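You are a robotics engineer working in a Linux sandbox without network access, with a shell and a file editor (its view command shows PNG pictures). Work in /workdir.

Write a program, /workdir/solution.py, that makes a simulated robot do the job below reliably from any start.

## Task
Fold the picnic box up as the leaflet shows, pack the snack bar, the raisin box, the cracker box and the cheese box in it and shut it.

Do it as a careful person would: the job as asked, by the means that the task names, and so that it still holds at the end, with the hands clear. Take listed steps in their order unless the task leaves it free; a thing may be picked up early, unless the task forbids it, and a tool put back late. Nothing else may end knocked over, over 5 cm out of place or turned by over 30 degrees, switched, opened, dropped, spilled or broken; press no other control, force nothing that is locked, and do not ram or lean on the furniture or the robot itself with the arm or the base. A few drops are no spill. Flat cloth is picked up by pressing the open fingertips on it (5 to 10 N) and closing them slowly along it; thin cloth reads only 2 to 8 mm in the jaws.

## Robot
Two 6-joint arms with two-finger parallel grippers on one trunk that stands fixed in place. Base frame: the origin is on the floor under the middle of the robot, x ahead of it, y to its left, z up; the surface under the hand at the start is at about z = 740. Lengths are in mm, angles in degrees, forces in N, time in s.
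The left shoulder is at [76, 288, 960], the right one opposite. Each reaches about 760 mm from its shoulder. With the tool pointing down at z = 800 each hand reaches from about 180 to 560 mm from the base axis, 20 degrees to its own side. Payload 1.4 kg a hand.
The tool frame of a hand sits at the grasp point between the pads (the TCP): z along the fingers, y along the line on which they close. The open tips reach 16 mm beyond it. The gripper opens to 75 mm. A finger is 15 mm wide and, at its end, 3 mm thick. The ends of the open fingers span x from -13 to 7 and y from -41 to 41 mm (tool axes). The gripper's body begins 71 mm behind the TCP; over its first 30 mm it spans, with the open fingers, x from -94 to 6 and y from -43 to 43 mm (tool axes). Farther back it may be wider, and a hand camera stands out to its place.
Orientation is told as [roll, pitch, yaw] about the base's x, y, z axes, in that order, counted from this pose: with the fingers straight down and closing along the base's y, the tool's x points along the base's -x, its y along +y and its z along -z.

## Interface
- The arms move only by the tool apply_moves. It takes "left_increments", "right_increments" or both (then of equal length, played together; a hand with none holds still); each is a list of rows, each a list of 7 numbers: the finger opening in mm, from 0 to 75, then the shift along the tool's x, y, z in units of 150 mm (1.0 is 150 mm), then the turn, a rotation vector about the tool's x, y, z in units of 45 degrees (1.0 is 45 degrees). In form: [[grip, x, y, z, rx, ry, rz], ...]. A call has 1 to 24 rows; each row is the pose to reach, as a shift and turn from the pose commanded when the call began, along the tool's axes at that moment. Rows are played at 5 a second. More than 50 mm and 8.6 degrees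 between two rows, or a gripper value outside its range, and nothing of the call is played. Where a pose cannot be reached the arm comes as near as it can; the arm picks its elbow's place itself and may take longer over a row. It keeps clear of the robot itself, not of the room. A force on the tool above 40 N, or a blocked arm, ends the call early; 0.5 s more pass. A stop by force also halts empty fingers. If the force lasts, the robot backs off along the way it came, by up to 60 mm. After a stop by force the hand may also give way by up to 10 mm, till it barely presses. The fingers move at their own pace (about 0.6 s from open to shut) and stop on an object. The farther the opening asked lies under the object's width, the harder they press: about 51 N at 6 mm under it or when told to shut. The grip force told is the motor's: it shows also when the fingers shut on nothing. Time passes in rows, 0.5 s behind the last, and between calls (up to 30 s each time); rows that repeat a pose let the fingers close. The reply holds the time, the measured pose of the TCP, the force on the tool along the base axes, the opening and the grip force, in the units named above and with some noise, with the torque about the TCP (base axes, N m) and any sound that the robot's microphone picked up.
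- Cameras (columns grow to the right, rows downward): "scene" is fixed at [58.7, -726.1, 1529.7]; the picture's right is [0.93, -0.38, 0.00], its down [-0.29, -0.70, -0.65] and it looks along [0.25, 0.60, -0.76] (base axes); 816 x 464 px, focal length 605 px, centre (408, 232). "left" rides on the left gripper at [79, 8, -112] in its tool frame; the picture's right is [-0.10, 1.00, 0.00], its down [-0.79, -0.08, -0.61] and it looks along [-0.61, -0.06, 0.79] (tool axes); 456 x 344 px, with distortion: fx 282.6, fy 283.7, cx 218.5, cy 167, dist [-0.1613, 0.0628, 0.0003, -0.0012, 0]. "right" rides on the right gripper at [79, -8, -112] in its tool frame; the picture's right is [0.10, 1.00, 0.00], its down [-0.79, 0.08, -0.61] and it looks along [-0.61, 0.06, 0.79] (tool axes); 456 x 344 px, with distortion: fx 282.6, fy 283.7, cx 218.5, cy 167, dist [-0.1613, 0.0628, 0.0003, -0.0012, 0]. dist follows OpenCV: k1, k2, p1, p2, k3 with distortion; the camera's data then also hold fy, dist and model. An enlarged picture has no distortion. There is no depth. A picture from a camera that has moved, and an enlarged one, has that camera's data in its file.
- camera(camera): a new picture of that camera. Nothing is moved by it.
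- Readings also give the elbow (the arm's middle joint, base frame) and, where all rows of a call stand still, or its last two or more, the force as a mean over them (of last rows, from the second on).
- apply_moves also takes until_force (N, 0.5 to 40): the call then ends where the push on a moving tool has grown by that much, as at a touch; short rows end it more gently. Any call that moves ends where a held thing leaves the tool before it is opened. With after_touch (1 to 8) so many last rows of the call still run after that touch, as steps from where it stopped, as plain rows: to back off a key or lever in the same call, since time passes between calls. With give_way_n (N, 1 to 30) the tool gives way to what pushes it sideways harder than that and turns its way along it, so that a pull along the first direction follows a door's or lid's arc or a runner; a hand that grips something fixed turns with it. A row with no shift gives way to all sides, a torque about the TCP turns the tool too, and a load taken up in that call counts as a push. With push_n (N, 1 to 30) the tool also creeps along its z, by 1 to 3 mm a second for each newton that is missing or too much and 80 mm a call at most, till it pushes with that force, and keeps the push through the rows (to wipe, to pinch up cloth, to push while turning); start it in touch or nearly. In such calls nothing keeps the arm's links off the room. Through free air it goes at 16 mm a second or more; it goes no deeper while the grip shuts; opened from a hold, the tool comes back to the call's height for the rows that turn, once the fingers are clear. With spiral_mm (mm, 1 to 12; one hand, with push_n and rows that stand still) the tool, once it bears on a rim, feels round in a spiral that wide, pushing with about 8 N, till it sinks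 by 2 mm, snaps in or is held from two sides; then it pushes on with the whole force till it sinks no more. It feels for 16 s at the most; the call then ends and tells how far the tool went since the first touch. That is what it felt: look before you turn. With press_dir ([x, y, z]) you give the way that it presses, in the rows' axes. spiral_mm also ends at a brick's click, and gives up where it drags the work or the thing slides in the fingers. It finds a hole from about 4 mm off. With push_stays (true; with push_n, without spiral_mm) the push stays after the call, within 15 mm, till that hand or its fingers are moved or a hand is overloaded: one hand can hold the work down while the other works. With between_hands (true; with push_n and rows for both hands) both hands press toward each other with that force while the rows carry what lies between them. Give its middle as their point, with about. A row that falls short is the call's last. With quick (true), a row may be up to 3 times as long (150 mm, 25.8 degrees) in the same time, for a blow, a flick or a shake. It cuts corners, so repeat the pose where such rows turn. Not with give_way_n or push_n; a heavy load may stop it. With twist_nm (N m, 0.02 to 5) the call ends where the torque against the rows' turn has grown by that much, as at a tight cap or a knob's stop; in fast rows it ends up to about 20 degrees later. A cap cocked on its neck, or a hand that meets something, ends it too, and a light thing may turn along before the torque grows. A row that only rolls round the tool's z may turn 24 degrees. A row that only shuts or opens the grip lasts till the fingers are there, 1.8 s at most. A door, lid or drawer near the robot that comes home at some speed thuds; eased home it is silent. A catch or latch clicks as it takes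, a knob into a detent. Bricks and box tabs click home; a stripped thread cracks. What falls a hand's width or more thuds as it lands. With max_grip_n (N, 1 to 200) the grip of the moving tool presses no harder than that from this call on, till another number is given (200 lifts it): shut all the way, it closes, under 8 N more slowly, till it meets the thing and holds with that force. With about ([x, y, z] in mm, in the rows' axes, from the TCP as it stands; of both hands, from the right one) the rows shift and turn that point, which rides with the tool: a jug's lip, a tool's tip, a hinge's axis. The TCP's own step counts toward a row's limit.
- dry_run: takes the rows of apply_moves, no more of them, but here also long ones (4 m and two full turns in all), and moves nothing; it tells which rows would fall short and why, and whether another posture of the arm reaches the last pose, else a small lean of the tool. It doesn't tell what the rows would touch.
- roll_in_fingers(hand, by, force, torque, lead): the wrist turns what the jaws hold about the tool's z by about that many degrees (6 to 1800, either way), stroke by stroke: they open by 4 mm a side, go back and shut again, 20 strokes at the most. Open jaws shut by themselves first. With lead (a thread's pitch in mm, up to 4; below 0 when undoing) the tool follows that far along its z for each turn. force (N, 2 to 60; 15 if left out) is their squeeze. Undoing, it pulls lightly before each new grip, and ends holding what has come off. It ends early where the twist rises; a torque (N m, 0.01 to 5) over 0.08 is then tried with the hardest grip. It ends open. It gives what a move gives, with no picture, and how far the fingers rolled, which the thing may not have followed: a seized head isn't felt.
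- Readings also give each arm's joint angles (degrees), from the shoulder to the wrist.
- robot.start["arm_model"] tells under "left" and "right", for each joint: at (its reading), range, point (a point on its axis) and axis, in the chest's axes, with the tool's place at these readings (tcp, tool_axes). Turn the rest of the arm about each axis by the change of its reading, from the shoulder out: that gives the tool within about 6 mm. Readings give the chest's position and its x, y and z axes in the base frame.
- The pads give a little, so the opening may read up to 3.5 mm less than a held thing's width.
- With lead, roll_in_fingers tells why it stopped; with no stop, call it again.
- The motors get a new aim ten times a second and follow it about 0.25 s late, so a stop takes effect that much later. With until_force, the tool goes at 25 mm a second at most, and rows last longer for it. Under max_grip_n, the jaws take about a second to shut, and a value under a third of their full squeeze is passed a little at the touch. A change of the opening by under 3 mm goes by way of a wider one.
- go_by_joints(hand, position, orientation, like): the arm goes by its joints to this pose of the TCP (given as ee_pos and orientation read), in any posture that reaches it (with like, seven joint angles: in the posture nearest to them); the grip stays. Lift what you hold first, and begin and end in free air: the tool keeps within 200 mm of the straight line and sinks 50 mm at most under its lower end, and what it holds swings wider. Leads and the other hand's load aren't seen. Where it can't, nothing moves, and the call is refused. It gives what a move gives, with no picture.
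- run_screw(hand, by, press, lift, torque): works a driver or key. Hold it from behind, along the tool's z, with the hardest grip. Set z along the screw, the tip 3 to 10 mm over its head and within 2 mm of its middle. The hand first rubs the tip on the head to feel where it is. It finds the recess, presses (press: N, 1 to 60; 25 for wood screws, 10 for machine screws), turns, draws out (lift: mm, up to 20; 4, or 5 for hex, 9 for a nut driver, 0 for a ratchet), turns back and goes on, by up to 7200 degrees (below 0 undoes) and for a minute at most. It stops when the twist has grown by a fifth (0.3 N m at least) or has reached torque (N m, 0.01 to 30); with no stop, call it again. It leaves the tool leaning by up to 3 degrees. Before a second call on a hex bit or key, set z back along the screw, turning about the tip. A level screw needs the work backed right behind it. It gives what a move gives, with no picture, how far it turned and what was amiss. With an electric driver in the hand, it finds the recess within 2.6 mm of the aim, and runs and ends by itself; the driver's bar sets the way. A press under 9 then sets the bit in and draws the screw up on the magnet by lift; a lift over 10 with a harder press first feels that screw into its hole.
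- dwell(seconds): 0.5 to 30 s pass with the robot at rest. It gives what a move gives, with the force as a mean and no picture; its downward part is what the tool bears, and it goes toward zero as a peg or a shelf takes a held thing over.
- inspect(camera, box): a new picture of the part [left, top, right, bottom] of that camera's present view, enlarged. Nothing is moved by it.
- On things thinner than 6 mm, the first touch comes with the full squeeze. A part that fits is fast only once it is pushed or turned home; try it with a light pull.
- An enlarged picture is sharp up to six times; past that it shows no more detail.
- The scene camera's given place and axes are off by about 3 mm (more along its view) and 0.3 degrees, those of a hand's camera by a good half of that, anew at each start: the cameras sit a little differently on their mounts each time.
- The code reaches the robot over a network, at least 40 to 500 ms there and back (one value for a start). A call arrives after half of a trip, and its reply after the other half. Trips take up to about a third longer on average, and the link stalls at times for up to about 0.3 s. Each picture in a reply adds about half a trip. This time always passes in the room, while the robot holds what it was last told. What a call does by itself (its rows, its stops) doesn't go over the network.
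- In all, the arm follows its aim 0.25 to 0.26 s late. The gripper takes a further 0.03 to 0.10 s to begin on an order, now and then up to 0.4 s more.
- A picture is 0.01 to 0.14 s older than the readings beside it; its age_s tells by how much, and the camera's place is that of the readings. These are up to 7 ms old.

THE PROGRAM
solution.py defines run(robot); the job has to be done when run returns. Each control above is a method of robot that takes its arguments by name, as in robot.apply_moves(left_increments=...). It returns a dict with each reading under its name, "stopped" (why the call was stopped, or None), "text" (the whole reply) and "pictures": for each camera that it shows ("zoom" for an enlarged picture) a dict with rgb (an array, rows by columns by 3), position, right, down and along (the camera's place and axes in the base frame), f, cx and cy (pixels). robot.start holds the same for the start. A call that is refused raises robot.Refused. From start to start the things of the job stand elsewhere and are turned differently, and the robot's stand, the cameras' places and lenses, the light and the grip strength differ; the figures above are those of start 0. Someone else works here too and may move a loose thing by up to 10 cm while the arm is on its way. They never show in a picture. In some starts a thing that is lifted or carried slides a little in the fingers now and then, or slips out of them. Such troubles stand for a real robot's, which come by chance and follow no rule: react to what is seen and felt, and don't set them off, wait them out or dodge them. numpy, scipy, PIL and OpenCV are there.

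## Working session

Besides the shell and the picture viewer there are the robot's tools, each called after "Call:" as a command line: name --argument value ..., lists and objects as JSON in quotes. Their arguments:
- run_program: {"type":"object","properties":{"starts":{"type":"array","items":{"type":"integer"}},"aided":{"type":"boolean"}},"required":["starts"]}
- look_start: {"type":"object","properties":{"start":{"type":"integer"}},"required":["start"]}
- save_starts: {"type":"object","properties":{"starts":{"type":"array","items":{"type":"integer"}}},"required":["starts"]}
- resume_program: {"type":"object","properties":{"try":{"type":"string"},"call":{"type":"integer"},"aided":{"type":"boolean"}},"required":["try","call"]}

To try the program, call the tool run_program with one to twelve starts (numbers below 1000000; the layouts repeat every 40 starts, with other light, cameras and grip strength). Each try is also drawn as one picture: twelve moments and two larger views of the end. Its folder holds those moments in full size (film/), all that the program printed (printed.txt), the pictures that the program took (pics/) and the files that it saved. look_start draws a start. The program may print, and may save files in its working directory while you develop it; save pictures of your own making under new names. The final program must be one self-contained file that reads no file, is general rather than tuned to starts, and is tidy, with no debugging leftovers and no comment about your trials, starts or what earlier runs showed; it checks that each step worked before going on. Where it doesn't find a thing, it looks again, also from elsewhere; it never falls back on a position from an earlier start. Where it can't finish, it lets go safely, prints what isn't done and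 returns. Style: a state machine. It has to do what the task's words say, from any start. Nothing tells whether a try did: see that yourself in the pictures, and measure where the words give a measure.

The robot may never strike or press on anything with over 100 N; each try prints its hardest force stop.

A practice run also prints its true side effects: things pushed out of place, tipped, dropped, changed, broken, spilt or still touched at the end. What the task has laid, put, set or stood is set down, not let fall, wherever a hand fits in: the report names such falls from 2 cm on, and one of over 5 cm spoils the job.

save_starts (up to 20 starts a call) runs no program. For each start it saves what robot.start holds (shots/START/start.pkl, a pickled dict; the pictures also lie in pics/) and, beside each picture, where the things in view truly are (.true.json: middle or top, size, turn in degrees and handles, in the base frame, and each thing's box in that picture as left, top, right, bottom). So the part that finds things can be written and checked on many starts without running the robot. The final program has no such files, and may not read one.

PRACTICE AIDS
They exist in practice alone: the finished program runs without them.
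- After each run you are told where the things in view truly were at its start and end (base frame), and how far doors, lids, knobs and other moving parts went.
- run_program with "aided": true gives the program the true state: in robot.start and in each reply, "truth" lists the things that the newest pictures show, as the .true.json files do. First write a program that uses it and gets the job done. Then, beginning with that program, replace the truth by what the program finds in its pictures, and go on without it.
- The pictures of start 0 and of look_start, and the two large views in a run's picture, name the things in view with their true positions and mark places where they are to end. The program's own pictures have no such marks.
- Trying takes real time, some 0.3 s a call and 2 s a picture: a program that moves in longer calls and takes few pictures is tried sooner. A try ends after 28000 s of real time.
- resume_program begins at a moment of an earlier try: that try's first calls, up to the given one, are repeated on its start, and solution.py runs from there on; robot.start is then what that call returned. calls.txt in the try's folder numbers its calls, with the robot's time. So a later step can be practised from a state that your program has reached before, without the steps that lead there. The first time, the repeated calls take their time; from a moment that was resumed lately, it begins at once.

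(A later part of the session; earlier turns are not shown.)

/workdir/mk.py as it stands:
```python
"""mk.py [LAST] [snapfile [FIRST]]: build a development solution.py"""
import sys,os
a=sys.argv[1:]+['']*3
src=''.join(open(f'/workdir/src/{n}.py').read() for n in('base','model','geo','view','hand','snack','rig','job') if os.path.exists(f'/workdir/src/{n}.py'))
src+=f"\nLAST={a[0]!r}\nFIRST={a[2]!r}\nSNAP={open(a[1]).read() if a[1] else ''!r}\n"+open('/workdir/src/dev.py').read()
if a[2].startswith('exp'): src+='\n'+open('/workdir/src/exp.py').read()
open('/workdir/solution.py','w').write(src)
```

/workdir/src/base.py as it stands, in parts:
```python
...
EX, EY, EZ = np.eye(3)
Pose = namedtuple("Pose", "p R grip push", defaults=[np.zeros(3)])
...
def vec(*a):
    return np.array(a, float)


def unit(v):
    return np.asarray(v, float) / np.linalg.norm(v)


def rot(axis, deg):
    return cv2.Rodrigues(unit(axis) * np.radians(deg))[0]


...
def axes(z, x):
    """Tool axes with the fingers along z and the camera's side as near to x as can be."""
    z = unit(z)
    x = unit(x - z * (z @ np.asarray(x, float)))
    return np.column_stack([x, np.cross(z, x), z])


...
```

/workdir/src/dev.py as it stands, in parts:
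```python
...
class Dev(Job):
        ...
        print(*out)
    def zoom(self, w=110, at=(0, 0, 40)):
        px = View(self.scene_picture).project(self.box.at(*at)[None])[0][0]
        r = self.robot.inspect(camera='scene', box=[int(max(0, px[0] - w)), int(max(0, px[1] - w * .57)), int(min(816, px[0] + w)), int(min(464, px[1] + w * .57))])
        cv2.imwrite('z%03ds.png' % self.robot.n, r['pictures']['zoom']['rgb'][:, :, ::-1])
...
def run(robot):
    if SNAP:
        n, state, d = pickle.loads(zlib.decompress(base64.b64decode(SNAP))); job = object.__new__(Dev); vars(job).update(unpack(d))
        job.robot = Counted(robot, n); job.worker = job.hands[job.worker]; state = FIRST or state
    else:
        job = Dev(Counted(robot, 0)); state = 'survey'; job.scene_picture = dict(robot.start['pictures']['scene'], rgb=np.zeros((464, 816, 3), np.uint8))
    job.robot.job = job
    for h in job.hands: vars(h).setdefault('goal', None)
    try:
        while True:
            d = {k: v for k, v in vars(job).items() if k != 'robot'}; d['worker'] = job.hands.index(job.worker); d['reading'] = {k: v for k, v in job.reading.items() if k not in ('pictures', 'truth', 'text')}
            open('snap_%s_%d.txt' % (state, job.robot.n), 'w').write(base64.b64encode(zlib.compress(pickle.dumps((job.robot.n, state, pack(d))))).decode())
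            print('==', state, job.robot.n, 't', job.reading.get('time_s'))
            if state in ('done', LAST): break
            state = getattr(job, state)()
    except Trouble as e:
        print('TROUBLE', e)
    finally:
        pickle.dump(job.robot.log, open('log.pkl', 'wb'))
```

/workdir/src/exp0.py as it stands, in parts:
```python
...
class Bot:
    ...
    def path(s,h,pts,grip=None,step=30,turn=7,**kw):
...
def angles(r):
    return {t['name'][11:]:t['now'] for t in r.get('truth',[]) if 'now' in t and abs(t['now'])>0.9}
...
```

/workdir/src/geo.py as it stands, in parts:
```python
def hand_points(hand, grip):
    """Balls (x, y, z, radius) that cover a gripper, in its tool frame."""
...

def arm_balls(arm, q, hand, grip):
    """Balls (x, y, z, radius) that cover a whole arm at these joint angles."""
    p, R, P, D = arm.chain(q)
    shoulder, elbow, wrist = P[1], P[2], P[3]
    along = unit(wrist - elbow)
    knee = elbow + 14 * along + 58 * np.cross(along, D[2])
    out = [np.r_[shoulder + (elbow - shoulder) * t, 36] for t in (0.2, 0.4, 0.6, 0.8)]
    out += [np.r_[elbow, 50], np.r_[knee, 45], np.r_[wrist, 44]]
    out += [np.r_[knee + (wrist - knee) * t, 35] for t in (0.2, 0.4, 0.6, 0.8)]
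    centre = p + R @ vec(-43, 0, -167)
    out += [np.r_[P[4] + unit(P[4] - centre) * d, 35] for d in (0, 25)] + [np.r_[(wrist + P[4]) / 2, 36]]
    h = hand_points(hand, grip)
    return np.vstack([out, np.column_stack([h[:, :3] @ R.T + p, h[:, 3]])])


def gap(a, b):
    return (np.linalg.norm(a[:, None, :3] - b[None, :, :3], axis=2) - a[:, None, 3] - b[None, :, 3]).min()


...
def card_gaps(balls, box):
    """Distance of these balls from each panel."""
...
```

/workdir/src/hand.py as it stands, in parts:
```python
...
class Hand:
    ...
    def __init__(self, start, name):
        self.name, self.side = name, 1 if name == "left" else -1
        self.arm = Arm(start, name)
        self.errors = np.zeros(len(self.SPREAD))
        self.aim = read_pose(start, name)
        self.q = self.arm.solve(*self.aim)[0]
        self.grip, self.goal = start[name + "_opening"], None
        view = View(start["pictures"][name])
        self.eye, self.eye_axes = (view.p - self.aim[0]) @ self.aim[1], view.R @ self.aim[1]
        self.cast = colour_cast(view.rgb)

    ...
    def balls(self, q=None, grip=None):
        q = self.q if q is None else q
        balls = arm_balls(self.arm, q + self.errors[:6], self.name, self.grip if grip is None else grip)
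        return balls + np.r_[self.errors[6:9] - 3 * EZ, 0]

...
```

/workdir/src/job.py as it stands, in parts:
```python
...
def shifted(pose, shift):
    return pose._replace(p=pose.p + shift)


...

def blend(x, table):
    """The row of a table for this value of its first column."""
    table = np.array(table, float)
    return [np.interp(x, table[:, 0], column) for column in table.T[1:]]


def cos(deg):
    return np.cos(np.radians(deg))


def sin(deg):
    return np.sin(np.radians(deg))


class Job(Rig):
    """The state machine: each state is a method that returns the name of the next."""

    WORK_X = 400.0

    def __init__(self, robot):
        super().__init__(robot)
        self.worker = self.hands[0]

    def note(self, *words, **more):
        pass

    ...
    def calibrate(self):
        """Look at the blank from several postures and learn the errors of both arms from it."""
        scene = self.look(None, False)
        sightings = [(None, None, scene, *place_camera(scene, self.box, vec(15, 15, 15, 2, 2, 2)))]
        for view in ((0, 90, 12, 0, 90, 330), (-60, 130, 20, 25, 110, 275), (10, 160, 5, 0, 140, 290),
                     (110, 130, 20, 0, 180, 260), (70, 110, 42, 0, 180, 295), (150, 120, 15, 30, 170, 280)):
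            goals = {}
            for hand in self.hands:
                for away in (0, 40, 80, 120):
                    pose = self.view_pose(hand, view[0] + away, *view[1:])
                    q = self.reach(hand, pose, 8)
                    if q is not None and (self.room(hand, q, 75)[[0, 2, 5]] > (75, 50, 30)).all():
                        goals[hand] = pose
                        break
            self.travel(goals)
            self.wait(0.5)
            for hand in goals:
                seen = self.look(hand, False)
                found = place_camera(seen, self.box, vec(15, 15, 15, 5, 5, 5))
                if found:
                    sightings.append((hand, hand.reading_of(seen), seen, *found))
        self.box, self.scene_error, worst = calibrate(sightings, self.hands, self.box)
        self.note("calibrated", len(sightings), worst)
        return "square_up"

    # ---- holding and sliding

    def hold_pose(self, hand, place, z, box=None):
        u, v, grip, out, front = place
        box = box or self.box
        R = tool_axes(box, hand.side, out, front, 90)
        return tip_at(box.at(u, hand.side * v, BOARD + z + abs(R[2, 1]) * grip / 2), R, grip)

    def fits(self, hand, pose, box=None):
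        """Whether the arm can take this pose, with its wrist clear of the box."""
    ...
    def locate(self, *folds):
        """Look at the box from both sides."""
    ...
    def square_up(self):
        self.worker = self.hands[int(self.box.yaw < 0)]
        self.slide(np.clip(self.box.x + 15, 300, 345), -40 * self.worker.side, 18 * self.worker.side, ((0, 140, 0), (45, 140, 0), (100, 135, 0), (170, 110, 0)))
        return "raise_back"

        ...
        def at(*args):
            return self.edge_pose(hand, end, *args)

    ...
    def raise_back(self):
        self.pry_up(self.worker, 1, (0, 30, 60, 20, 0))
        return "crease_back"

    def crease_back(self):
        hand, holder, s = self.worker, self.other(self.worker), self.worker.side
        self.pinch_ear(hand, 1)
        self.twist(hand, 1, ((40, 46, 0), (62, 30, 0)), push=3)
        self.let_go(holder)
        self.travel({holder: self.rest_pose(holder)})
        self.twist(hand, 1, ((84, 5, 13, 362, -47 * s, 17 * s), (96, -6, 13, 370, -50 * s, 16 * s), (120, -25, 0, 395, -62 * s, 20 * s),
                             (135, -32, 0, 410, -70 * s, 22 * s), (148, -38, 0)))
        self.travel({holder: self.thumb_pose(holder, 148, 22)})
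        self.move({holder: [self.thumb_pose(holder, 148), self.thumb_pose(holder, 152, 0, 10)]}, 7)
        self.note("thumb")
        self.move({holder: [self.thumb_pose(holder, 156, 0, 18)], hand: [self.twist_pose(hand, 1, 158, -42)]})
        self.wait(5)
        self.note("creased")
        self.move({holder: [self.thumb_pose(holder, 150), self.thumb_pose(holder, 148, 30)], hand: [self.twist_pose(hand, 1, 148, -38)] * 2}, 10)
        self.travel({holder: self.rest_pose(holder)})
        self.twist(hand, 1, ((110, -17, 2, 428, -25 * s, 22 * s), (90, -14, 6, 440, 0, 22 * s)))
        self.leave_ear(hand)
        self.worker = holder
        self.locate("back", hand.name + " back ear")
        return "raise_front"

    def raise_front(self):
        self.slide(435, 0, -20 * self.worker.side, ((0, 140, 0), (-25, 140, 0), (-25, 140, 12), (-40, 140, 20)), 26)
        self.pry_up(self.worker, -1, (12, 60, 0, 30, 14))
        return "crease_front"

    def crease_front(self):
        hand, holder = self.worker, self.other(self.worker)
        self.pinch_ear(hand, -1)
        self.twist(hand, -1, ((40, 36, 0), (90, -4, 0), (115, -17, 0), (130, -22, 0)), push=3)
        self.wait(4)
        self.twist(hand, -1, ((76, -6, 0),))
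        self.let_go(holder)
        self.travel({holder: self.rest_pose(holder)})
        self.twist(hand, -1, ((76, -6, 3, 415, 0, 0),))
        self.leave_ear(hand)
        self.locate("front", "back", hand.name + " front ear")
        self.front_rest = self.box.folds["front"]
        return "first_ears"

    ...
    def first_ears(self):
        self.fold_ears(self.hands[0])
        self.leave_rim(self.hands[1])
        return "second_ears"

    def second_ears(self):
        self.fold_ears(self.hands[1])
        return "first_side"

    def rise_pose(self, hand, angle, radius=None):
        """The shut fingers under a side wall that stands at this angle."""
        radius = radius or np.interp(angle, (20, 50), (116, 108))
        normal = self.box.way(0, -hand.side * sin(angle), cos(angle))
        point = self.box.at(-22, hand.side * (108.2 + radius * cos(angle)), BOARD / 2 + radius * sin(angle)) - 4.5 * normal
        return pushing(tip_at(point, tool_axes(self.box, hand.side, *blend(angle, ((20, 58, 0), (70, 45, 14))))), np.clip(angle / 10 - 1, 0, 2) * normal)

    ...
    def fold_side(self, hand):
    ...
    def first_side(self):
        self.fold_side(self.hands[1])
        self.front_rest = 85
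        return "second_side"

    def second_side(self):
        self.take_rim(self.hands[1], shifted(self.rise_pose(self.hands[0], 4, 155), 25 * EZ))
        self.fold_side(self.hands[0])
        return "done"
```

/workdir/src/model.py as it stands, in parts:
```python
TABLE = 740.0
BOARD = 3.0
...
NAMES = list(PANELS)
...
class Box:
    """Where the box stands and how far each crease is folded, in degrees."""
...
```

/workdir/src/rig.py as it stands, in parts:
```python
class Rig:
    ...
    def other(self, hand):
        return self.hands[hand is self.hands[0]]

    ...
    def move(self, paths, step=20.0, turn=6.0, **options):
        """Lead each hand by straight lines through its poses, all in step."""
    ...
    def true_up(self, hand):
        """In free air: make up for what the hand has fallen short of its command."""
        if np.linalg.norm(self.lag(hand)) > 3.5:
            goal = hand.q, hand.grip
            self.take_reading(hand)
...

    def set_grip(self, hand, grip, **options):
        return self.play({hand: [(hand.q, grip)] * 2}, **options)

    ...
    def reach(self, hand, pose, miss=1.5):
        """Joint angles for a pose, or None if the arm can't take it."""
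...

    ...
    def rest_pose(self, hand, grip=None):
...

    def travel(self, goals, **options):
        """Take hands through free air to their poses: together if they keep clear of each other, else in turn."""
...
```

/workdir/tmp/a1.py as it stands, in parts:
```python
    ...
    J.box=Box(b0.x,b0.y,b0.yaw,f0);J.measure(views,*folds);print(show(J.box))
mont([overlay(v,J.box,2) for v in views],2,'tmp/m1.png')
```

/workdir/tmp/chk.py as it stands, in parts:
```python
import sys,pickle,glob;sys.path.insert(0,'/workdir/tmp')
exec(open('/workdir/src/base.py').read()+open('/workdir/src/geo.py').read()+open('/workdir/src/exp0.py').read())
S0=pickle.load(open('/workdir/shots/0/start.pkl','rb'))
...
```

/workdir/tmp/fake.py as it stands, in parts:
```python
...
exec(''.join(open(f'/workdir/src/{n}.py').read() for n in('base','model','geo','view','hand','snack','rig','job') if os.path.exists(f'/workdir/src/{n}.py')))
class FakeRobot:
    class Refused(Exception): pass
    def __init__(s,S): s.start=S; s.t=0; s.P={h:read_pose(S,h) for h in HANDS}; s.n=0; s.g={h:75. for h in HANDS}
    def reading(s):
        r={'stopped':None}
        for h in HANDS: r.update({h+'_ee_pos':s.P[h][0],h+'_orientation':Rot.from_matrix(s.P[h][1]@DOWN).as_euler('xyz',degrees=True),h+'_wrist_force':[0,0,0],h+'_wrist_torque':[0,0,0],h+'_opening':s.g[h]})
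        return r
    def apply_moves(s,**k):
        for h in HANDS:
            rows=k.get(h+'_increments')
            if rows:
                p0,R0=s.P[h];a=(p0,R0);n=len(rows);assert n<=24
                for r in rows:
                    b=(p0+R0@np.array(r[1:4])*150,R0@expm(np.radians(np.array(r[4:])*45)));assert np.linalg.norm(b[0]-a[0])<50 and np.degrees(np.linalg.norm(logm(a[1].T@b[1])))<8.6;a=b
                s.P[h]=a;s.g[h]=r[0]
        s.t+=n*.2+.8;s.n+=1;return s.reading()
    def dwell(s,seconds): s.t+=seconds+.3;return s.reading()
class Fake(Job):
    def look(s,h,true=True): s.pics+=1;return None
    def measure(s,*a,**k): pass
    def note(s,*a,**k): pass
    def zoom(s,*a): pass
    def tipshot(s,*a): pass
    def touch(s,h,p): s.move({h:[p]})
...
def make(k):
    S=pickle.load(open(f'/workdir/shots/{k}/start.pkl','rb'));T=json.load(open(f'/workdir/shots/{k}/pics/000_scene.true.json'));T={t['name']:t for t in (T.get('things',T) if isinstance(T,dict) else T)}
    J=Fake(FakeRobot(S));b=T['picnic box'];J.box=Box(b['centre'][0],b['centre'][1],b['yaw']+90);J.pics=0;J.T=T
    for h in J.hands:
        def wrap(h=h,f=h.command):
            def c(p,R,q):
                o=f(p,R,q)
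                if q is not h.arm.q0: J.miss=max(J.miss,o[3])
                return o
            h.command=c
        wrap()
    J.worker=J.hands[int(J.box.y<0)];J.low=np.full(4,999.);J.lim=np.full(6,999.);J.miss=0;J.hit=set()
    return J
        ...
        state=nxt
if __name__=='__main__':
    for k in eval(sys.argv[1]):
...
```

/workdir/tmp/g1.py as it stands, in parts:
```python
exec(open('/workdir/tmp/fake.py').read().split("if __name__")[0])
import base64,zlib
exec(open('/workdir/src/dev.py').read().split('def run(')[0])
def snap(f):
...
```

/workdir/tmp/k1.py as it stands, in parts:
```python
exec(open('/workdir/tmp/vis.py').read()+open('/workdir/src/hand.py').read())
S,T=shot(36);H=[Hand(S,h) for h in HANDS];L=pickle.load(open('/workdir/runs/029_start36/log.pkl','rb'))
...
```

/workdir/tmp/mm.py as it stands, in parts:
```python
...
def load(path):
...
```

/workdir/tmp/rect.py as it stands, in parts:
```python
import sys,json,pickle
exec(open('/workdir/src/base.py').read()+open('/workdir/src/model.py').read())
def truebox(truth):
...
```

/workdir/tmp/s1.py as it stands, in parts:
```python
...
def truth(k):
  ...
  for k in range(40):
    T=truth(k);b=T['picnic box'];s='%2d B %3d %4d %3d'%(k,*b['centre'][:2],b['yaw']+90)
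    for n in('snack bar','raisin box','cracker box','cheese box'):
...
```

```bash
cd /workdir && cat > tmp/ko.py <<'EOF'
exec(open('/workdir/tmp/fake.py').read().split("if __name__")[0])
im=np.full((1300,900,3),255,np.uint8)
cols={'square_up':(0,160,0),'raise_back':(255,0,0),'crease_back':(255,0,0),'raise_front':(0,0,255),'crease_front':(0,0,255),'first_ears':(0,200,200),'second_ears':(0,200,200),'first_side':(200,0,200),'second_side':(200,0,200)}
for k in (36,2,35,14,13):
    J=make(k);st='square_up';f=J.room
    def room(h,q,g,o=None):
        import traceback
        if traceback.extract_stack()[-2].name=='play':
            for b in h.balls(q,g):
                dz=b[2]-740-60
                if dz<b[3]: cv2.circle(im,(int(b[0]),int(650-b[1])),int(np.sqrt(b[3]**2-max(dz,0)**2)),cols[st],1)
        return f(h,q,g,o)
    J.room=room
    while st!='done': st=getattr(J,st)()
for y in range(-600,601,100): cv2.line(im,(0,650-y),(900,650-y),(150,150,150));cv2.putText(im,str(y),(0,650-y),0,.6,(0,0,0))
for x in range(100,900,100): cv2.line(im,(x,0),(x,1300),(150,150,150));cv2.putText(im,str(x),(x,20),0,.6,(0,0,0))
cv2.imwrite('tmp/m1.png',cv2.resize(im,None,fx=.6,fy=.6,interpolation=cv2.INTER_AREA))
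EOF
python3 tmp/ko.py
```

```text
Traceback (most recent call last):
  File "/workdir/tmp/ko.py", line 14, in <module>
    while st!='done': st=getattr(J,st)()
                         ~~~~~~~~~~~~~^^
  File "<string>", line 935, in square_up
  File "<string>", line 909, in slide
Trouble: the box is out of reach
```

View /workdir/tmp/m1.png

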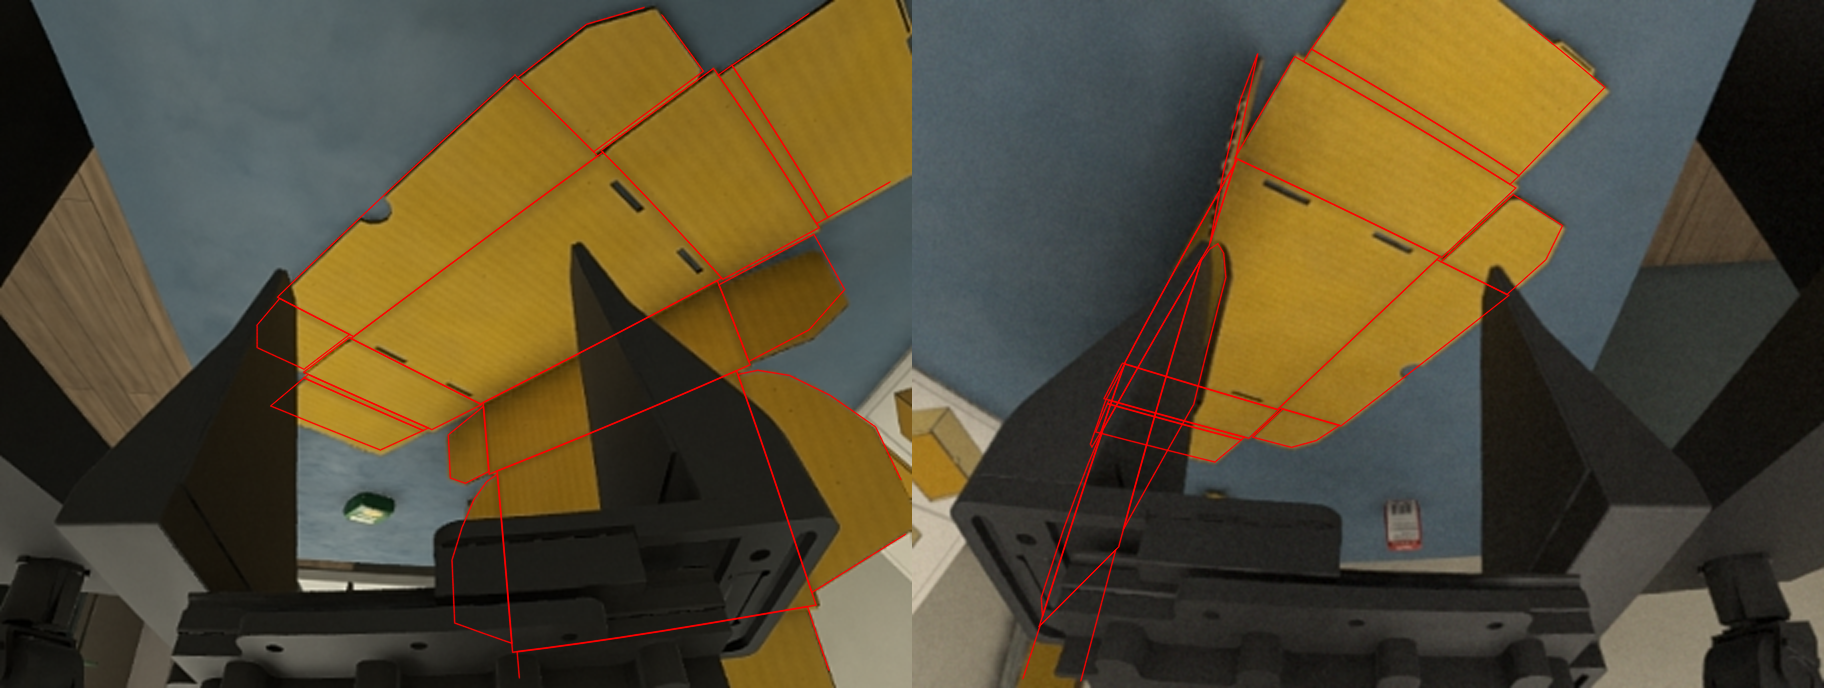

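```bash
cd /workdir && python3 tmp/fake.py "range(40)" square_up raise_back 2>&1 | grep -B1 -E "TROUBLE|BAD" | grep -v '^--' | cut -c1-150
```

```text
14 439 131 35
  TROUBLE square_up the box is out of reach
```

```bash
cd /workdir && sed -i 's/((0, 140, 0), (45, 140, 0), (100, 135, 0), (170, 110, 0))/((0, 140, 0), (45, 140, 0), (-30, 140, 10), (100, 135, 0), (-40, 120, 25), (170, 110, 0))/' src/job.py && python3 tmp/ko.py && echo ok
```

```text
ok
```

View /workdir/tmp/m1.png

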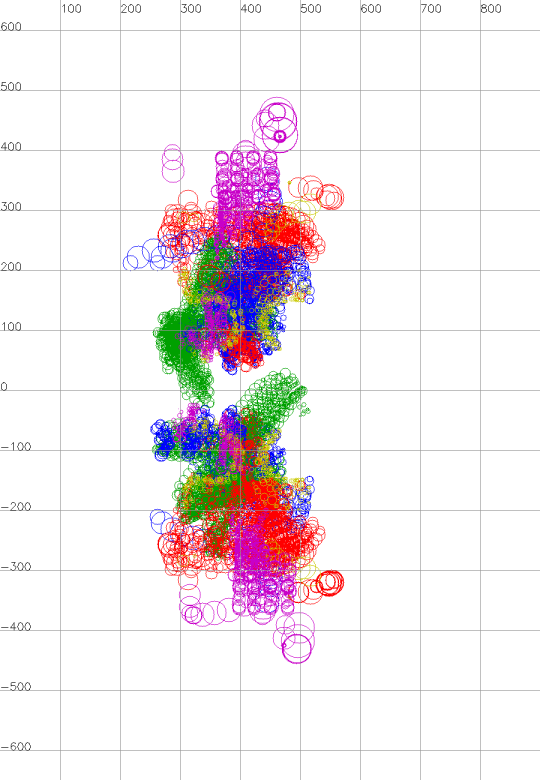

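```bash
cd /workdir && cat > src/snack.py <<'EOF'


SNACKS = {"snack bar": (125, 34, 21), "cheese box": (46, 20, 50), "cracker box": (52, 22, 56), "raisin box": (42, 19, 56)}


class Snack:
    """A snack as a block: its middle, its turn, its length, width and height as it lies, and the level under it."""

    def __init__(self, name, x, y, yaw, size=None, level=TABLE):
        self.name, self.x, self.y, self.yaw, self.level = name, x, y, yaw, level
        self.size = vec(*(SNACKS[name] if size is None else size))

    def put(self, x, y, yaw, level=TABLE):
        return Snack(self.name, x, y, yaw, self.size, level)

    def points(self, local):
        return local @ rot(EZ, self.yaw).T + vec(self.x, self.y, self.level + self.size[2] / 2)

    def balls(self):
        radius = self.size.min() / 2
        grid = np.meshgrid(*[np.linspace(radius - half, half - radius, int(np.ceil(half / radius * 1.5 - 0.5))) for half in self.size / 2])
        centres = self.points(np.column_stack([g.ravel() for g in grid]))
        return np.c_[centres, np.full(len(centres), radius + 2)]

    def width(self, turn):
        """Its width between fingers that point along this turn from its length."""
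        return self.size[1 - round(turn / 90) % 2]

    def grasp(self, turn, lean, near, grip):
        """The fingers astride it, with the wrist leaning toward this turn from its length and nearer to that end by so much."""
        heading = rot(EZ, self.yaw + turn) @ EX
        R = axes(-cos(lean) * EZ - sin(lean) * heading, heading)
        pads = vec(self.x, self.y, self.level + max(15.5, self.size[2] - 22)) + near * heading
        return Pose(pads - 4 * R[:, 2], R, min(75.0, self.width(turn) + grip))
EOF
python3 - <<'EOF'
s=open('/workdir/src/job.py').read()
a=s.index('def cos(deg)');b=s.index('class Job')
trig=s[a:b];s=s[:a]+s[b:]
t=open('/workdir/src/base.py').read()
t=t.replace('def unit(v):',trig+'def unit(v):');open('/workdir/src/base.py','w').write(t)
s=s.replace("((20, 58, 0), (70, 45, 14))","((20, 50, 0), (70, 45, 14))")
s=s.replace('''    # ---- holding and sliding
''','''    # ---- moving snacks

    def ease(self, hand, pose):
        """The least of the margins that the arm has in this pose, in mm or degrees; below zero it won't do."""
        q = self.reach(hand, pose, 2)
        if q is None:
            return -99
        balls, room = hand.balls(q, pose.grip), self.room(hand, q, pose.grip)
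        body, fingers = balls[6:33], balls[33:]
        return min((body[:, 2] - body[:, 3]).min() - TABLE - 12, card_gaps(body, self.box).min() - 10, card_gaps(fingers, self.box).min() + 12,
                   room[2] - 42, room[4] - 1, room[5] - 20, np.minimum(q - hand.arm.lo, hand.arm.hi - q).min() - 2, (q[2] - hand.arm.lo[2]) / 5)

    def choose_grasp(self, snack, goals, turns, leans):
        """The hand, the grasp and the goal that suit best for taking a snack to one of these goals, and how well."""
        hand = self.hands[int(snack.y < 0)]
        best = (-99, None, None, None)
        grasps = [(turn, lean, near) for turn in turns for lean in leans for near in (0, snack.width(turn + 90) / 4) if snack.width(turn) < 58]
        for cost, turn, lean, near in sorted((abs(t - 90 * round(t / 90)) / 5 + snack.width(t) / 15 + leans.index(l) / 2 + 3 * (n > 0), t, l, n) for t, l, n in grasps):
            if 12 - cost <= best[0]:
                break
            take = min(12, self.ease(hand, snack.grasp(turn, lean, near, 32))) - cost
            for rank, goal in enumerate(goals):
                if take - rank / 10 <= best[0]:
                    break
                score = min(take, self.ease(hand, goal.grasp(90 * round(turn / 90), lean, near, 10)) - cost) - rank / 10
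                if score > best[0]:
                    best = (score, hand, (turn, lean, near), goal)
        return best

    def pick(self, hand, snack, grasp):
        pose = snack.grasp(*grasp, 32)
        above = shifted(pose, 22 * EZ - 35 * pose.R[:, 2])
        self.snacks[snack.name] = snack
        self.travel({hand: above})
        self.true_up(hand)
        del self.snacks[snack.name]
        self.move({hand: [shifted(pose, -20 * pose.R[:, 2]), pose]}, 11)
        self.set_grip(hand, 0, max_grip_n=6 if snack.name == "snack bar" else 14)
        self.note("picked", snack.name, grasp, self.reading[hand.name + "_opening"])
        pose = pose._replace(grip=0)
        held = snack.put(snack.x, snack.y, snack.yaw + grasp[0] - 90 * round(grasp[0] / 90), snack.level).balls()
        hand.load = np.c_[(held[:, :3] - pose.p) @ pose.R, held[:, 3]]
        self.move({hand: [shifted(pose, 26 * EZ)]}, 13)

    def place(self, hand, goal, grasp, height):
        pose = goal.grasp(90 * round(grasp[0] / 90), *grasp[1:], 12)
        shut = pose._replace(grip=0)
        self.travel({hand: shifted(shut, height * EZ)})
        self.true_up(hand)
        self.move({hand: [shifted(shut, 10 * EZ), shifted(shut, 4 * EZ), shifted(shut, -1 * EZ)]}, 14)
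        self.note("placed", self.reading[hand.name + "_opening"])
        self.set_grip(hand, pose.grip, max_grip_n=200)
        hand.load = hand.load[:0]
        self.move({hand: [shifted(pose, (height + 30) * EZ)]}, 16)
        self.snacks[goal.name] = goal

    def park(self, snack):
        side = np.sign(snack.y)
        spots = [snack.put(x, side * 460, side * yaw + flip) for x in (500, 385, 440, 570, 320) for yaw in (15, -15, 45, -40) for flip in (0, 180)]
        others = [other.balls() for other in self.snacks.values()]
        spots = [spot for spot in spots if all(gap(spot.balls(), balls) > 40 for balls in others)]
        score, hand, grasp, goal = self.choose_grasp(snack, spots, [t + skew for t in (0, 90, 180, 270) for skew in (0, 20, -20)], (20, 35, 0, 47))
        self.note("park", snack.name, score, grasp, vec(goal.x, goal.y, goal.yaw))
        self.worker = hand
        self.pick(hand, snack, grasp)
        self.place(hand, goal, grasp, 26)

    def clear_table(self):
        self.find_snacks()
        for name in sorted(self.snacks, key=lambda name: self.snacks[name].x):
            if np.abs(self.snacks[name].balls()[:, 1]).min() < 425:
                self.park(self.snacks.pop(name))
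        return "square_up"

    def pack(self):
        self.find_snacks()
        for name, u, v, turn, leans in (("snack bar", -25, 0, 90, (20, 35, 5)), ("cheese box", 25, 0, 0, (35, 42)),
                                        ("cracker box", 25, -52, 0, (35, 42)), ("raisin box", 25, 52, 0, (35, 42))):
            snack = self.snacks.pop(name)
            slots = [snack.put(*self.box.at(u, v, 0)[:2], self.box.yaw + turn + flip, TABLE + BOARD) for flip in (0, 180)]
            score, hand, grasp, goal = self.choose_grasp(snack, slots, (0, 180, 20, -20, 160, 200), leans)
            self.note("pack", name, score, grasp)
            self.worker = hand
            self.travel({self.other(hand): self.rest_pose(self.other(hand))})
            self.pick(hand, snack, grasp)
            self.place(hand, goal, grasp, 80)
        return "done"

    # ---- holding and sliding
''')
s=s.replace('''        self.fold_side(self.hands[0])
        return "done"''','''        self.fold_side(self.hands[0])
        self.locate()
        return "pack"''')
s=s.replace('''len(sightings), worst)
        return "square_up"''','''len(sightings), worst)
        return "clear_table"''')
open('/workdir/src/job.py','w').write(s)
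s=open('/workdir/src/hand.py').read()
s=s.replace('''        self.grip, self.goal = start[name + "_opening"], None
''','''        self.grip, self.goal, self.load = start[name + "_opening"], None, np.zeros((0, 4))
''')
s=s.replace("self.name, self.grip if grip is None else grip)","self.name, self.grip if grip is None else grip, self.load)")
open('/workdir/src/hand.py','w').write(s)
s=open('/workdir/src/geo.py').read()
s=s.replace("def arm_balls(arm, q, hand, grip):","def arm_balls(arm, q, hand, grip, load):").replace('a whole arm at these joint angles.','a whole arm at these joint angles, and the load in its fingers.').replace("h = hand_points(hand, grip)","h = np.vstack([hand_points(hand, grip), load])")
open('/workdir/src/geo.py','w').write(s)
s=open('/workdir/src/dev.py').read()
s=s.replace("vars(h).setdefault('goal', None)","vars(h).setdefault('goal', None); vars(h).setdefault('load', np.zeros((0, 4)))")
s=s.replace('''    def zoom(self''','''    def true_snacks(self):
        for t in self.robot.truth:
            if t['name'] in SNACKS: self.snacks[t['name']] = Snack(t['name'], *t['centre'][:2], t['yaw'], t['size'])
    def zoom(self''')
open('/workdir/src/dev.py','w').write(s)
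s=open('/workdir/tmp/fake.py').read()
s=s.replace("    def tipshot","""    def find_snacks(s):
        if not s.snacks: s.snacks={n:Snack(n,*t['centre'][:2],t['yaw']) for n,t in s.T.items() if n in SNACKS}
    def tipshot""")
s=s.replace("    def note(s,*a,**k): pass","    def note(s,*a,**k):\n        if a[0] in('park','pack') and (a[2]<2 or VERBOSE): print('    ',a[0],a[1],round(a[2],1),*[np.round(x).astype(int) for x in a[3:]])")
s=s.replace("class FakeRobot","VERBOSE=os.environ.get('V')\nsys.path.insert(0,'/workdir/tmp');from s1 import truth\nclass FakeRobot")
s=s.replace("T=json.load(open(f'/workdir/shots/{k}/pics/000_scene.true.json'));T={t['name']:t for t in (T.get('things',T) if isinstance(T,dict) else T)}","T=truth(k)")
open('/workdir/tmp/fake.py','w').write(s)
EOF
python3 -c "
import sys;sys.path.insert(0,'tmp');from s1 import truth
print({(n,tuple(t['size'])) for k in range(40) for n,t in truth(k).items() if not n.startswith('picnic')})"
V=1 python3 tmp/fake.py "[36,3]" clear_table; python3 tmp/fake.py "range(40)" clear_table square_up 2>&1 | grep -B1 -E "TROUBLE|BAD|park|Error" | grep -v '^--' | cut -c1-150
```

```text
{('snack bar', (125.0, 34.0, 21.0)), ('cracker box', (52.0, 22.0, 56.0)), ('cheese box', (46.0, 20.0, 50.0)), ('raisin box', (42.0, 19.0, 56.0))}
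36 418 38 -3
     park cheese box 10.6 [ 0 20  0] [ 500 -460  165]
     park raisin box 10.6 [ 0 20  0] [500 460 195]
     park cracker box 10.5 [180  20   0] [ 385 -460  -15]
     park snack bar 4.8 [160  35   0] [385 460  45]
  clear_table    t  53 cpu  4 stand/arm/table/leaf [101 199  43 500] lim [105  54  37   7  61  70] miss 0.0 
  square_up      t  14 cpu  1 stand/arm/table/leaf [ 75 118  70 500] lim [124  72  42  47  72  31] miss 0.0 
  raise_back     t  21 cpu  1 stand/arm/table/leaf [ 94  56  66 500] lim [131  73  54  40  67  35] miss 0.0 
  crease_back    t  48 cpu  2 stand/arm/table/leaf [ 88 113  16 500] lim [119  55  26  25  24  20] miss 0.0  l:back-3 l:lid-6 r:right wing-12 r:right wing-3 r:right wing-6 r:right wing-9
  raise_front    t  20 cpu  1 stand/arm/table/leaf [158  90  42 500] lim [124  69  52  15  24  27] miss 0.0 
  crease_front   t  36 cpu  1 stand/arm/table/leaf [ 90 152   7 500] lim [126  51  25  11  28  20] miss 0.0 
  first_ears     t  42 cpu  2 stand/arm/table/leaf [ 47 101  40 500] lim [125  79  29  32  30  20] miss 0.0 
  second_ears    t  37 cpu  2 stand/arm/table/leaf [ 70 101  40 500] lim [132  79  37  47  33  20] miss 0.0 
  first_side     t  33 cpu  1 stand/arm/table/leaf [ 89  76  30 500] lim [131  63  31  34  36  27] miss 0.0 
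  second_side    t  38 cpu  2 stand/arm/table/leaf [ 66  73  30 500] lim [126  65  34  33  36  64] miss 0.0 
     pack snack bar -2.8 [180   5   0]
     pack cheese box 3.1 [-20  42  12]
     pack cracker box 5.1 [180  42  13]
     pack raisin box 6.1 [ 0 42 10]
  pack           t  82 cpu  9 stand/arm/table/leaf [ 50 118  42 500] lim [115  68  24   0  55  51] miss 0.0 
3 419 -28 17
     park cheese box 8.9 [270  20   0] [ 500 -460  -15]
     park snack bar 9.7 [180  20   0] [500 460  15]
     park cracker box -8.0 [160  47  13] [ 385 -460  -15]
     park raisin box -4.0 [180  47  10] [320 460 -15]
  clear_table    t  61 cpu  8 stand/arm/table/leaf [ 52 431  33 500] lim [90 28 10  7 44 19] miss 2.0 
  square_up      t  12 cpu  1 stand/arm/table/leaf [ 60 118  68 500] lim [104  68  29  38  48  29] miss 0.0 
  raise_back     t  21 cpu  2 stand/arm/table/leaf [ 94  56  66 500] lim [131  73  54  40  67  35] miss 0.0 
  crease_back    t  48 cpu  2 stand/arm/table/leaf [ 88 112  16 500] lim [119  55  26  25  24  20] miss 0.0  l:left wing-12 l:left wing-3 l:left wing-6 l:left wing-9 r:back-3 r:lid-6
  raise_front    t  20 cpu  1 stand/arm/table/leaf [158  90  42 500] lim [124  69  52  15  24  27] miss 0.0 
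  crease_front   t  36 cpu  1 stand/arm/table/leaf [ 90 152   7 500] lim [125  51  25  11  28  20] miss 0.0 
  first_ears     t  45 cpu  2 stand/arm/table/leaf [ 48 101  40 500] lim [124  79  28  32  30  20] miss 0.0 
  second_ears    t  37 cpu  2 stand/arm/table/leaf [ 70 101  40 500] lim [132  79  37  47  33  20] miss 0.0 
  first_side     t  33 cpu  1 stand/arm/table/leaf [ 89  76  30 500] lim [131  63  31  34  36  27] miss 0.0 
  second_side    t  38 cpu  2 stand/arm/table/leaf [ 66  73  30 500] lim [126  65  34  33  36  64] miss 0.0 
     pack snack bar -2.7 [180   5   0]
     pack cheese box 3.2 [160  42  12]
     pack cracker box 5.1 [180  42  13]
     pack raisin box 5.3 [180  42  10]
  pack           t  82 cpu  9 stand/arm/table/leaf [ 46 118  42 500] lim [95 55 24  0 48 51] miss 0.0 
3 419 -28 17
     park cracker box -8.0 [160  47  13] [ 385 -460  -15]
     park raisin box -4.0 [180  47  10] [320 460 -15]
7 310 -39 11
     park snack bar -15.3 [160   0   0] [500 460  15]
  clear_table    t  42 cpu  3 stand/arm/table/leaf [ 34 212  87 500] lim [112  47  36  15  67  47] miss 0.0 BAD
13 344 -124 4
     park cracker box 1.8 [180   0   0] [ 500 -460  -15]
15 344 -35 -4
     park cheese box -9.5 [180   0   0] [ 500 -460  -15]
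  clear_table    t  60 cpu  4 stand/arm/table/leaf [ 35 188  43 500] lim [119  48  21   4  66  14] miss 0.0 BAD
18 419 0 -8
     park cracker box -0.9 [70  0  0] [ 500 -460  -15]
23 321 19 -18
     park snack bar -5.4 [20  0  0] [500 460 195]
24 321 -41 31
     park snack bar -19.8 [-20   0   0] [500 460 195]
  clear_table    t  44 cpu  3 stand/arm/table/leaf [ 30 104  87 500] lim [112  47  29  14  66  38] miss 0.0 BAD
25 367 30 -8
     park cracker box -10.4 [90  0  0] [ 500 -460  -15]
  clear_table    t  43 cpu  3 stand/arm/table/leaf [ 36 436  76 500] lim [112  60  24  18  68  35] miss 0.0 BAD
34 420 -60 7
     park snack bar -13.0 [20  0  0] [500 460 195]
  clear_table    t  58 cpu  5 stand/arm/table/leaf [ 36 396  57 500] lim [111  48  36   9  51  28] miss 0.0 BAD
38 323 104 16
     park snack bar -17.2 [180   0   0] [500 460  15]
  clear_table    t  56 cpu  4 stand/arm/table/leaf [ 28 224  87 500] lim [98 47 36 11 68 53] miss 0.0 BAD
```

```bash
cd /workdir && cat > tmp/p1.py <<'EOF'
exec(open('/workdir/tmp/fake.py').read().split("if __name__")[0])
J=make(36);J.box=Box(410,0,0,{n:90 for n in NAMES if n not in('floor','lid','tuck','left wing','right wing')})
def parts(hand,pose):
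    q=J.reach(hand,pose,2)
    if q is None: return None
    b=hand.balls(q,pose.grip);r=J.room(hand,q,pose.grip);body,f=b[6:33],b[33:];c=card_gaps(body,J.box);d=card_gaps(f,J.box)
    return 'tab %d body %d %s fing %d %s stand %d'%((body[:,2]-body[:,3]).min()-740,c.min(),NAMES[c.argmin()],d.min(),NAMES[d.argmin()],r[2]),np.minimum(q-hand.arm.lo,hand.arm.hi-q).round(),q.round()
for lid in(0,-25):
  J.box.folds['lid']=lid;print('lid',lid)
  for name,u,v,turn,hand,leans in(('snack bar',-25,0,90,0,(0,20,35)),('cheese box',25,0,180,1,(20,28,35,42)),('cracker box',25,-52,180,1,(20,28,35,42))):
    for lean in leans:
        s=Snack(name,*J.box.at(u,v,0)[:2],turn,level=743);print(name,lean,*parts(J.hands[hand],s.grasp(0,lean,0,10)))
EOF
python3 tmp/p1.py
```

```text
lid 0
snack bar 0 tab 93 body 8 lid fing 5 front stand 186 [124.  59.  65.  33.  86.  73.] [ 47.  57.  69.  53.  90. -43.]
snack bar 20 tab 81 body 4 tuck fing 5 front stand 187 [130.  72.  81.  58.  71.  69.] [ 41.  44.  92.  28.  75. -47.]
snack bar 35 tab 49 body -2 left outer fing 3 front stand 187 [135.  76.  67.  75.  58.  68.] [ 36.  40. 106.  11.  62. -48.]
cheese box 20 tab 94 body -28 tuck fing -12 lid stand 151 [131.  66.  75.  52.  73.  78.] [ 40.  50.  79.  34. 103.  38.]
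cheese box 28 tab 78 body -10 lid fing -2 lid stand 141 [129.  71.  84.  64.  68.  78.] [ 42.  45.  89.  22. 108.  38.]
cheese box 35 tab 62 body 4 lid fing -9 lid stand 134 [127.  74.  76.  74.  62.  78.] [ 44.  42.  97.  12. 114.  38.]
cheese box 42 tab 46 body 17 front fing 3 lid stand 129 [125.  75.  69.  85.  57.  79.] [ 46.  41. 104.   1. 119.  37.]
cracker box 20 tab 99 body -32 tuck fing -12 lid stand 151 [136.  74.  82.  58.  75.  83.] [ 35.  42.  91.  28. 101.  33.]
cracker box 28 tab 83 body -10 lid fing -3 lid stand 141 [134.  78.  72.  70.  70.  83.] [ 37.  38. 101.  16. 106.  33.]
cracker box 35 tab 67 body 3 lid fing -10 lid stand 135 [133.  80.  65.  80.  65.  83.] [ 38.  36. 108.   6. 111.  33.]
cracker box 42 tab 51 body 17 front fing 3 lid stand 129 [131.  82.  58.  81.  60.  84.] [ 40.  34. 115.  -5. 116.  32.]
lid -25
snack bar 0 tab 93 body 30 front fing 5 front stand 186 [124.  59.  65.  33.  86.  73.] [ 47.  57.  69.  53.  90. -43.]
snack bar 20 tab 81 body 15 left top fing 5 front stand 187 [130.  72.  81.  58.  71.  69.] [ 41.  44.  92.  28.  75. -47.]
snack bar 35 tab 49 body -2 left outer fing 3 front stand 187 [135.  76.  67.  75.  58.  68.] [ 36.  40. 106.  11.  62. -48.]
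cheese box 20 tab 94 body 8 lid fing -6 lid stand 151 [131.  66.  75.  52.  73.  78.] [ 40.  50.  79.  34. 103.  38.]
cheese box 28 tab 78 body 22 front fing 8 lid stand 141 [129.  71.  84.  64.  68.  78.] [ 42.  45.  89.  22. 108.  38.]
cheese box 35 tab 62 body 17 front fing 15 back stand 134 [127.  74.  76.  74.  62.  78.] [ 44.  42.  97.  12. 114.  38.]
cheese box 42 tab 46 body 17 front fing 19 back stand 129 [125.  75.  69.  85.  57.  79.] [ 46.  41. 104.   1. 119.  37.]
cracker box 20 tab 99 body 10 lid fing -4 lid stand 151 [136.  74.  82.  58.  75.  83.] [ 35.  42.  91.  28. 101.  33.]
cracker box 28 tab 83 body 26 front fing 10 lid stand 141 [134.  78.  72.  70.  70.  83.] [ 37.  38. 101.  16. 106.  33.]
cracker box 35 tab 67 body 19 front fing 16 lid stand 135 [133.  80.  65.  80.  65.  83.] [ 38.  36. 108.   6. 111.  33.]
cracker box 42 tab 51 body 17 front fing 19 right inner stand 129 [131.  82.  58.  81.  60.  84.] [ 40.  34. 115.  -5. 116.  32.]
```

```bash
cd /workdir && python3 - <<'EOF'
s=open('/workdir/src/job.py').read()
a=s.index('    def choose_grasp(');b=s.index('    def pick(')
s=s[:a]+'''    def choose_grasp(self, snack, goals, turns, leans):
        """The hand, the grasp and the goal that suit best for taking a snack to one of these goals, and how well."""
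        hand = self.hands[int(snack.y < 0)]
        grasps = [(abs(turn - square(turn)) / 4 + snack.width(turn) / 15 + leans.index(lean) / 2 + 12 * abs(share), turn, lean, share * snack.width(turn + 90))
                  for turn in turns for lean in leans for share in (0, 0.25, -0.25) if snack.width(turn) < 58]
        best = (-60, None, None, None)
        for cost, turn, lean, near in sorted(grasps):
            if 20 - cost <= best[0]:
                break
            take = min(12, self.ease(hand, snack.grasp(turn, lean, near, 32))) - cost
            for rank, goal in enumerate(goals):
                if take + 8 - rank / 10 <= best[0]:
                    break
                score = take + min(8, self.ease(hand, goal.grasp(square(turn), lean, near, 10))) - rank / 10
                if score > best[0]:
                    best = (score, hand, (turn, lean, near), goal)
        return best

'''+s[b:]
s=s.replace("90 * round(grasp[0] / 90)","square(grasp[0])").replace("(20, 35, 0, 47))","(20, 35, 0, 47, -15, -28))")
s=s.replace('''def blend(x''','''def square(turn):
    return 90 * round(turn / 90)


def blend(x''')
s=s.replace('''        for name, u, v, turn, leans in (("snack bar", -25, 0, 90, (20, 35, 5)), ("cheese box", 25, 0, 0, (35, 42)),
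                                        ("cracker box", 25, -52, 0, (35, 42)), ("raisin box", 25, 52, 0, (35, 42))):
''','''        first, second = sorted(("cheese box", "cracker box"), key=lambda name: self.snacks[name].x)
        for name, u, v, turn, leans in (("snack bar", -27, 0, 90, (8,)), (first, 24, 0, 0, (40,)), (second, 24, -52, 0, (40,)), ("raisin box", 24, 52, 0, (40,))):
''')
open('/workdir/src/job.py','w').write(s)
EOF
sed -i 's/a\[2\]<2 or/a[2]<8 or/' tmp/fake.py
V=1 python3 tmp/fake.py "[36]" clear_table | grep -E "pack|park"; python3 tmp/fake.py "range(40)" clear_table square_up 2>&1 | grep -B1 -E "TROUBLE|BAD|park|Error" | grep -v '^--' | cut -c1-150
```

```text
     park cheese box 18.6 [ 0 20  0] [ 500 -460  165]
     park raisin box 18.6 [ 0 20  0] [500 460 195]
     park cracker box 18.5 [180  20   0] [ 385 -460  -15]
     park snack bar 12.8 [180  35   0] [385 460  45]
     pack snack bar 12.5 [180   8 -31]
     pack cracker box 15.5 [180  40  13]
     pack cheese box 14.2 [ 0 40 12]
     pack raisin box 15.6 [ 0 40 10]
  pack           t  80 cpu  7 stand/arm/table/leaf [ 50 118  47 500] lim [100  66  26   0  56  55] miss 0.0 
3 419 -28 17
     park cracker box -1.0 [160  47  13] [ 385 -460  -15]
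     park raisin box 4.0 [180  47  10] [320 460 -15]
```

```bash
cd /workdir && python3 - <<'EOF'
s=open('/workdir/src/job.py').read()
s=s.replace("def choose_grasp(self, snack, goals, turns, leans):","def choose_grasp(self, snack, goals, turns, leans, shares):")
s=s.replace("for share in (0, 0.25, -0.25) if","for share in shares if").replace("(20, 35, 0, 47, -15, -28))","(20, 35, 0, 47, -15, -28), (0, 0.25, -0.25))")
s=s.replace("160, 200), leans)","160, 200), leans, (0.15 * (turn == 0),))")
open('/workdir/src/job.py','w').write(s)
s=open('/workdir/src/dev.py').read()
s=s.replace('''    def zoom(self''','''    def find_snacks(self):
        self.travel({h: self.rest_pose(h, 75.0) for h in self.hands}); self.look(None); self.true_snacks()
        if len(self.snacks) < 4: self.look(self.hands[0]); self.true_snacks()
        print('snacks', {n[:4]: (int(s.x), int(s.y), int(s.yaw)) for n, s in self.snacks.items()})
    def raise_front(self):
        if not self.snacks:
            w = self.worker; self.clear_table(); self.worker = w
        return super().raise_front()
    def zoom(self''')
open('/workdir/src/dev.py','w').write(s)
EOF
python3 tmp/fake.py "[36]" clear_table | tail -2; python3 mk.py done runs/047_start36/snap_crease_back_52.txt
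```

```text
  second_side    t  38 cpu  2 stand/arm/table/leaf [ 66  73  30 500] lim [126  65  34  33  36  64] miss 0.0 
  pack           t  80 cpu  8 stand/arm/table/leaf [ 55 118  47 500] lim [100  70  27   0  57  49] miss 0.0 
```

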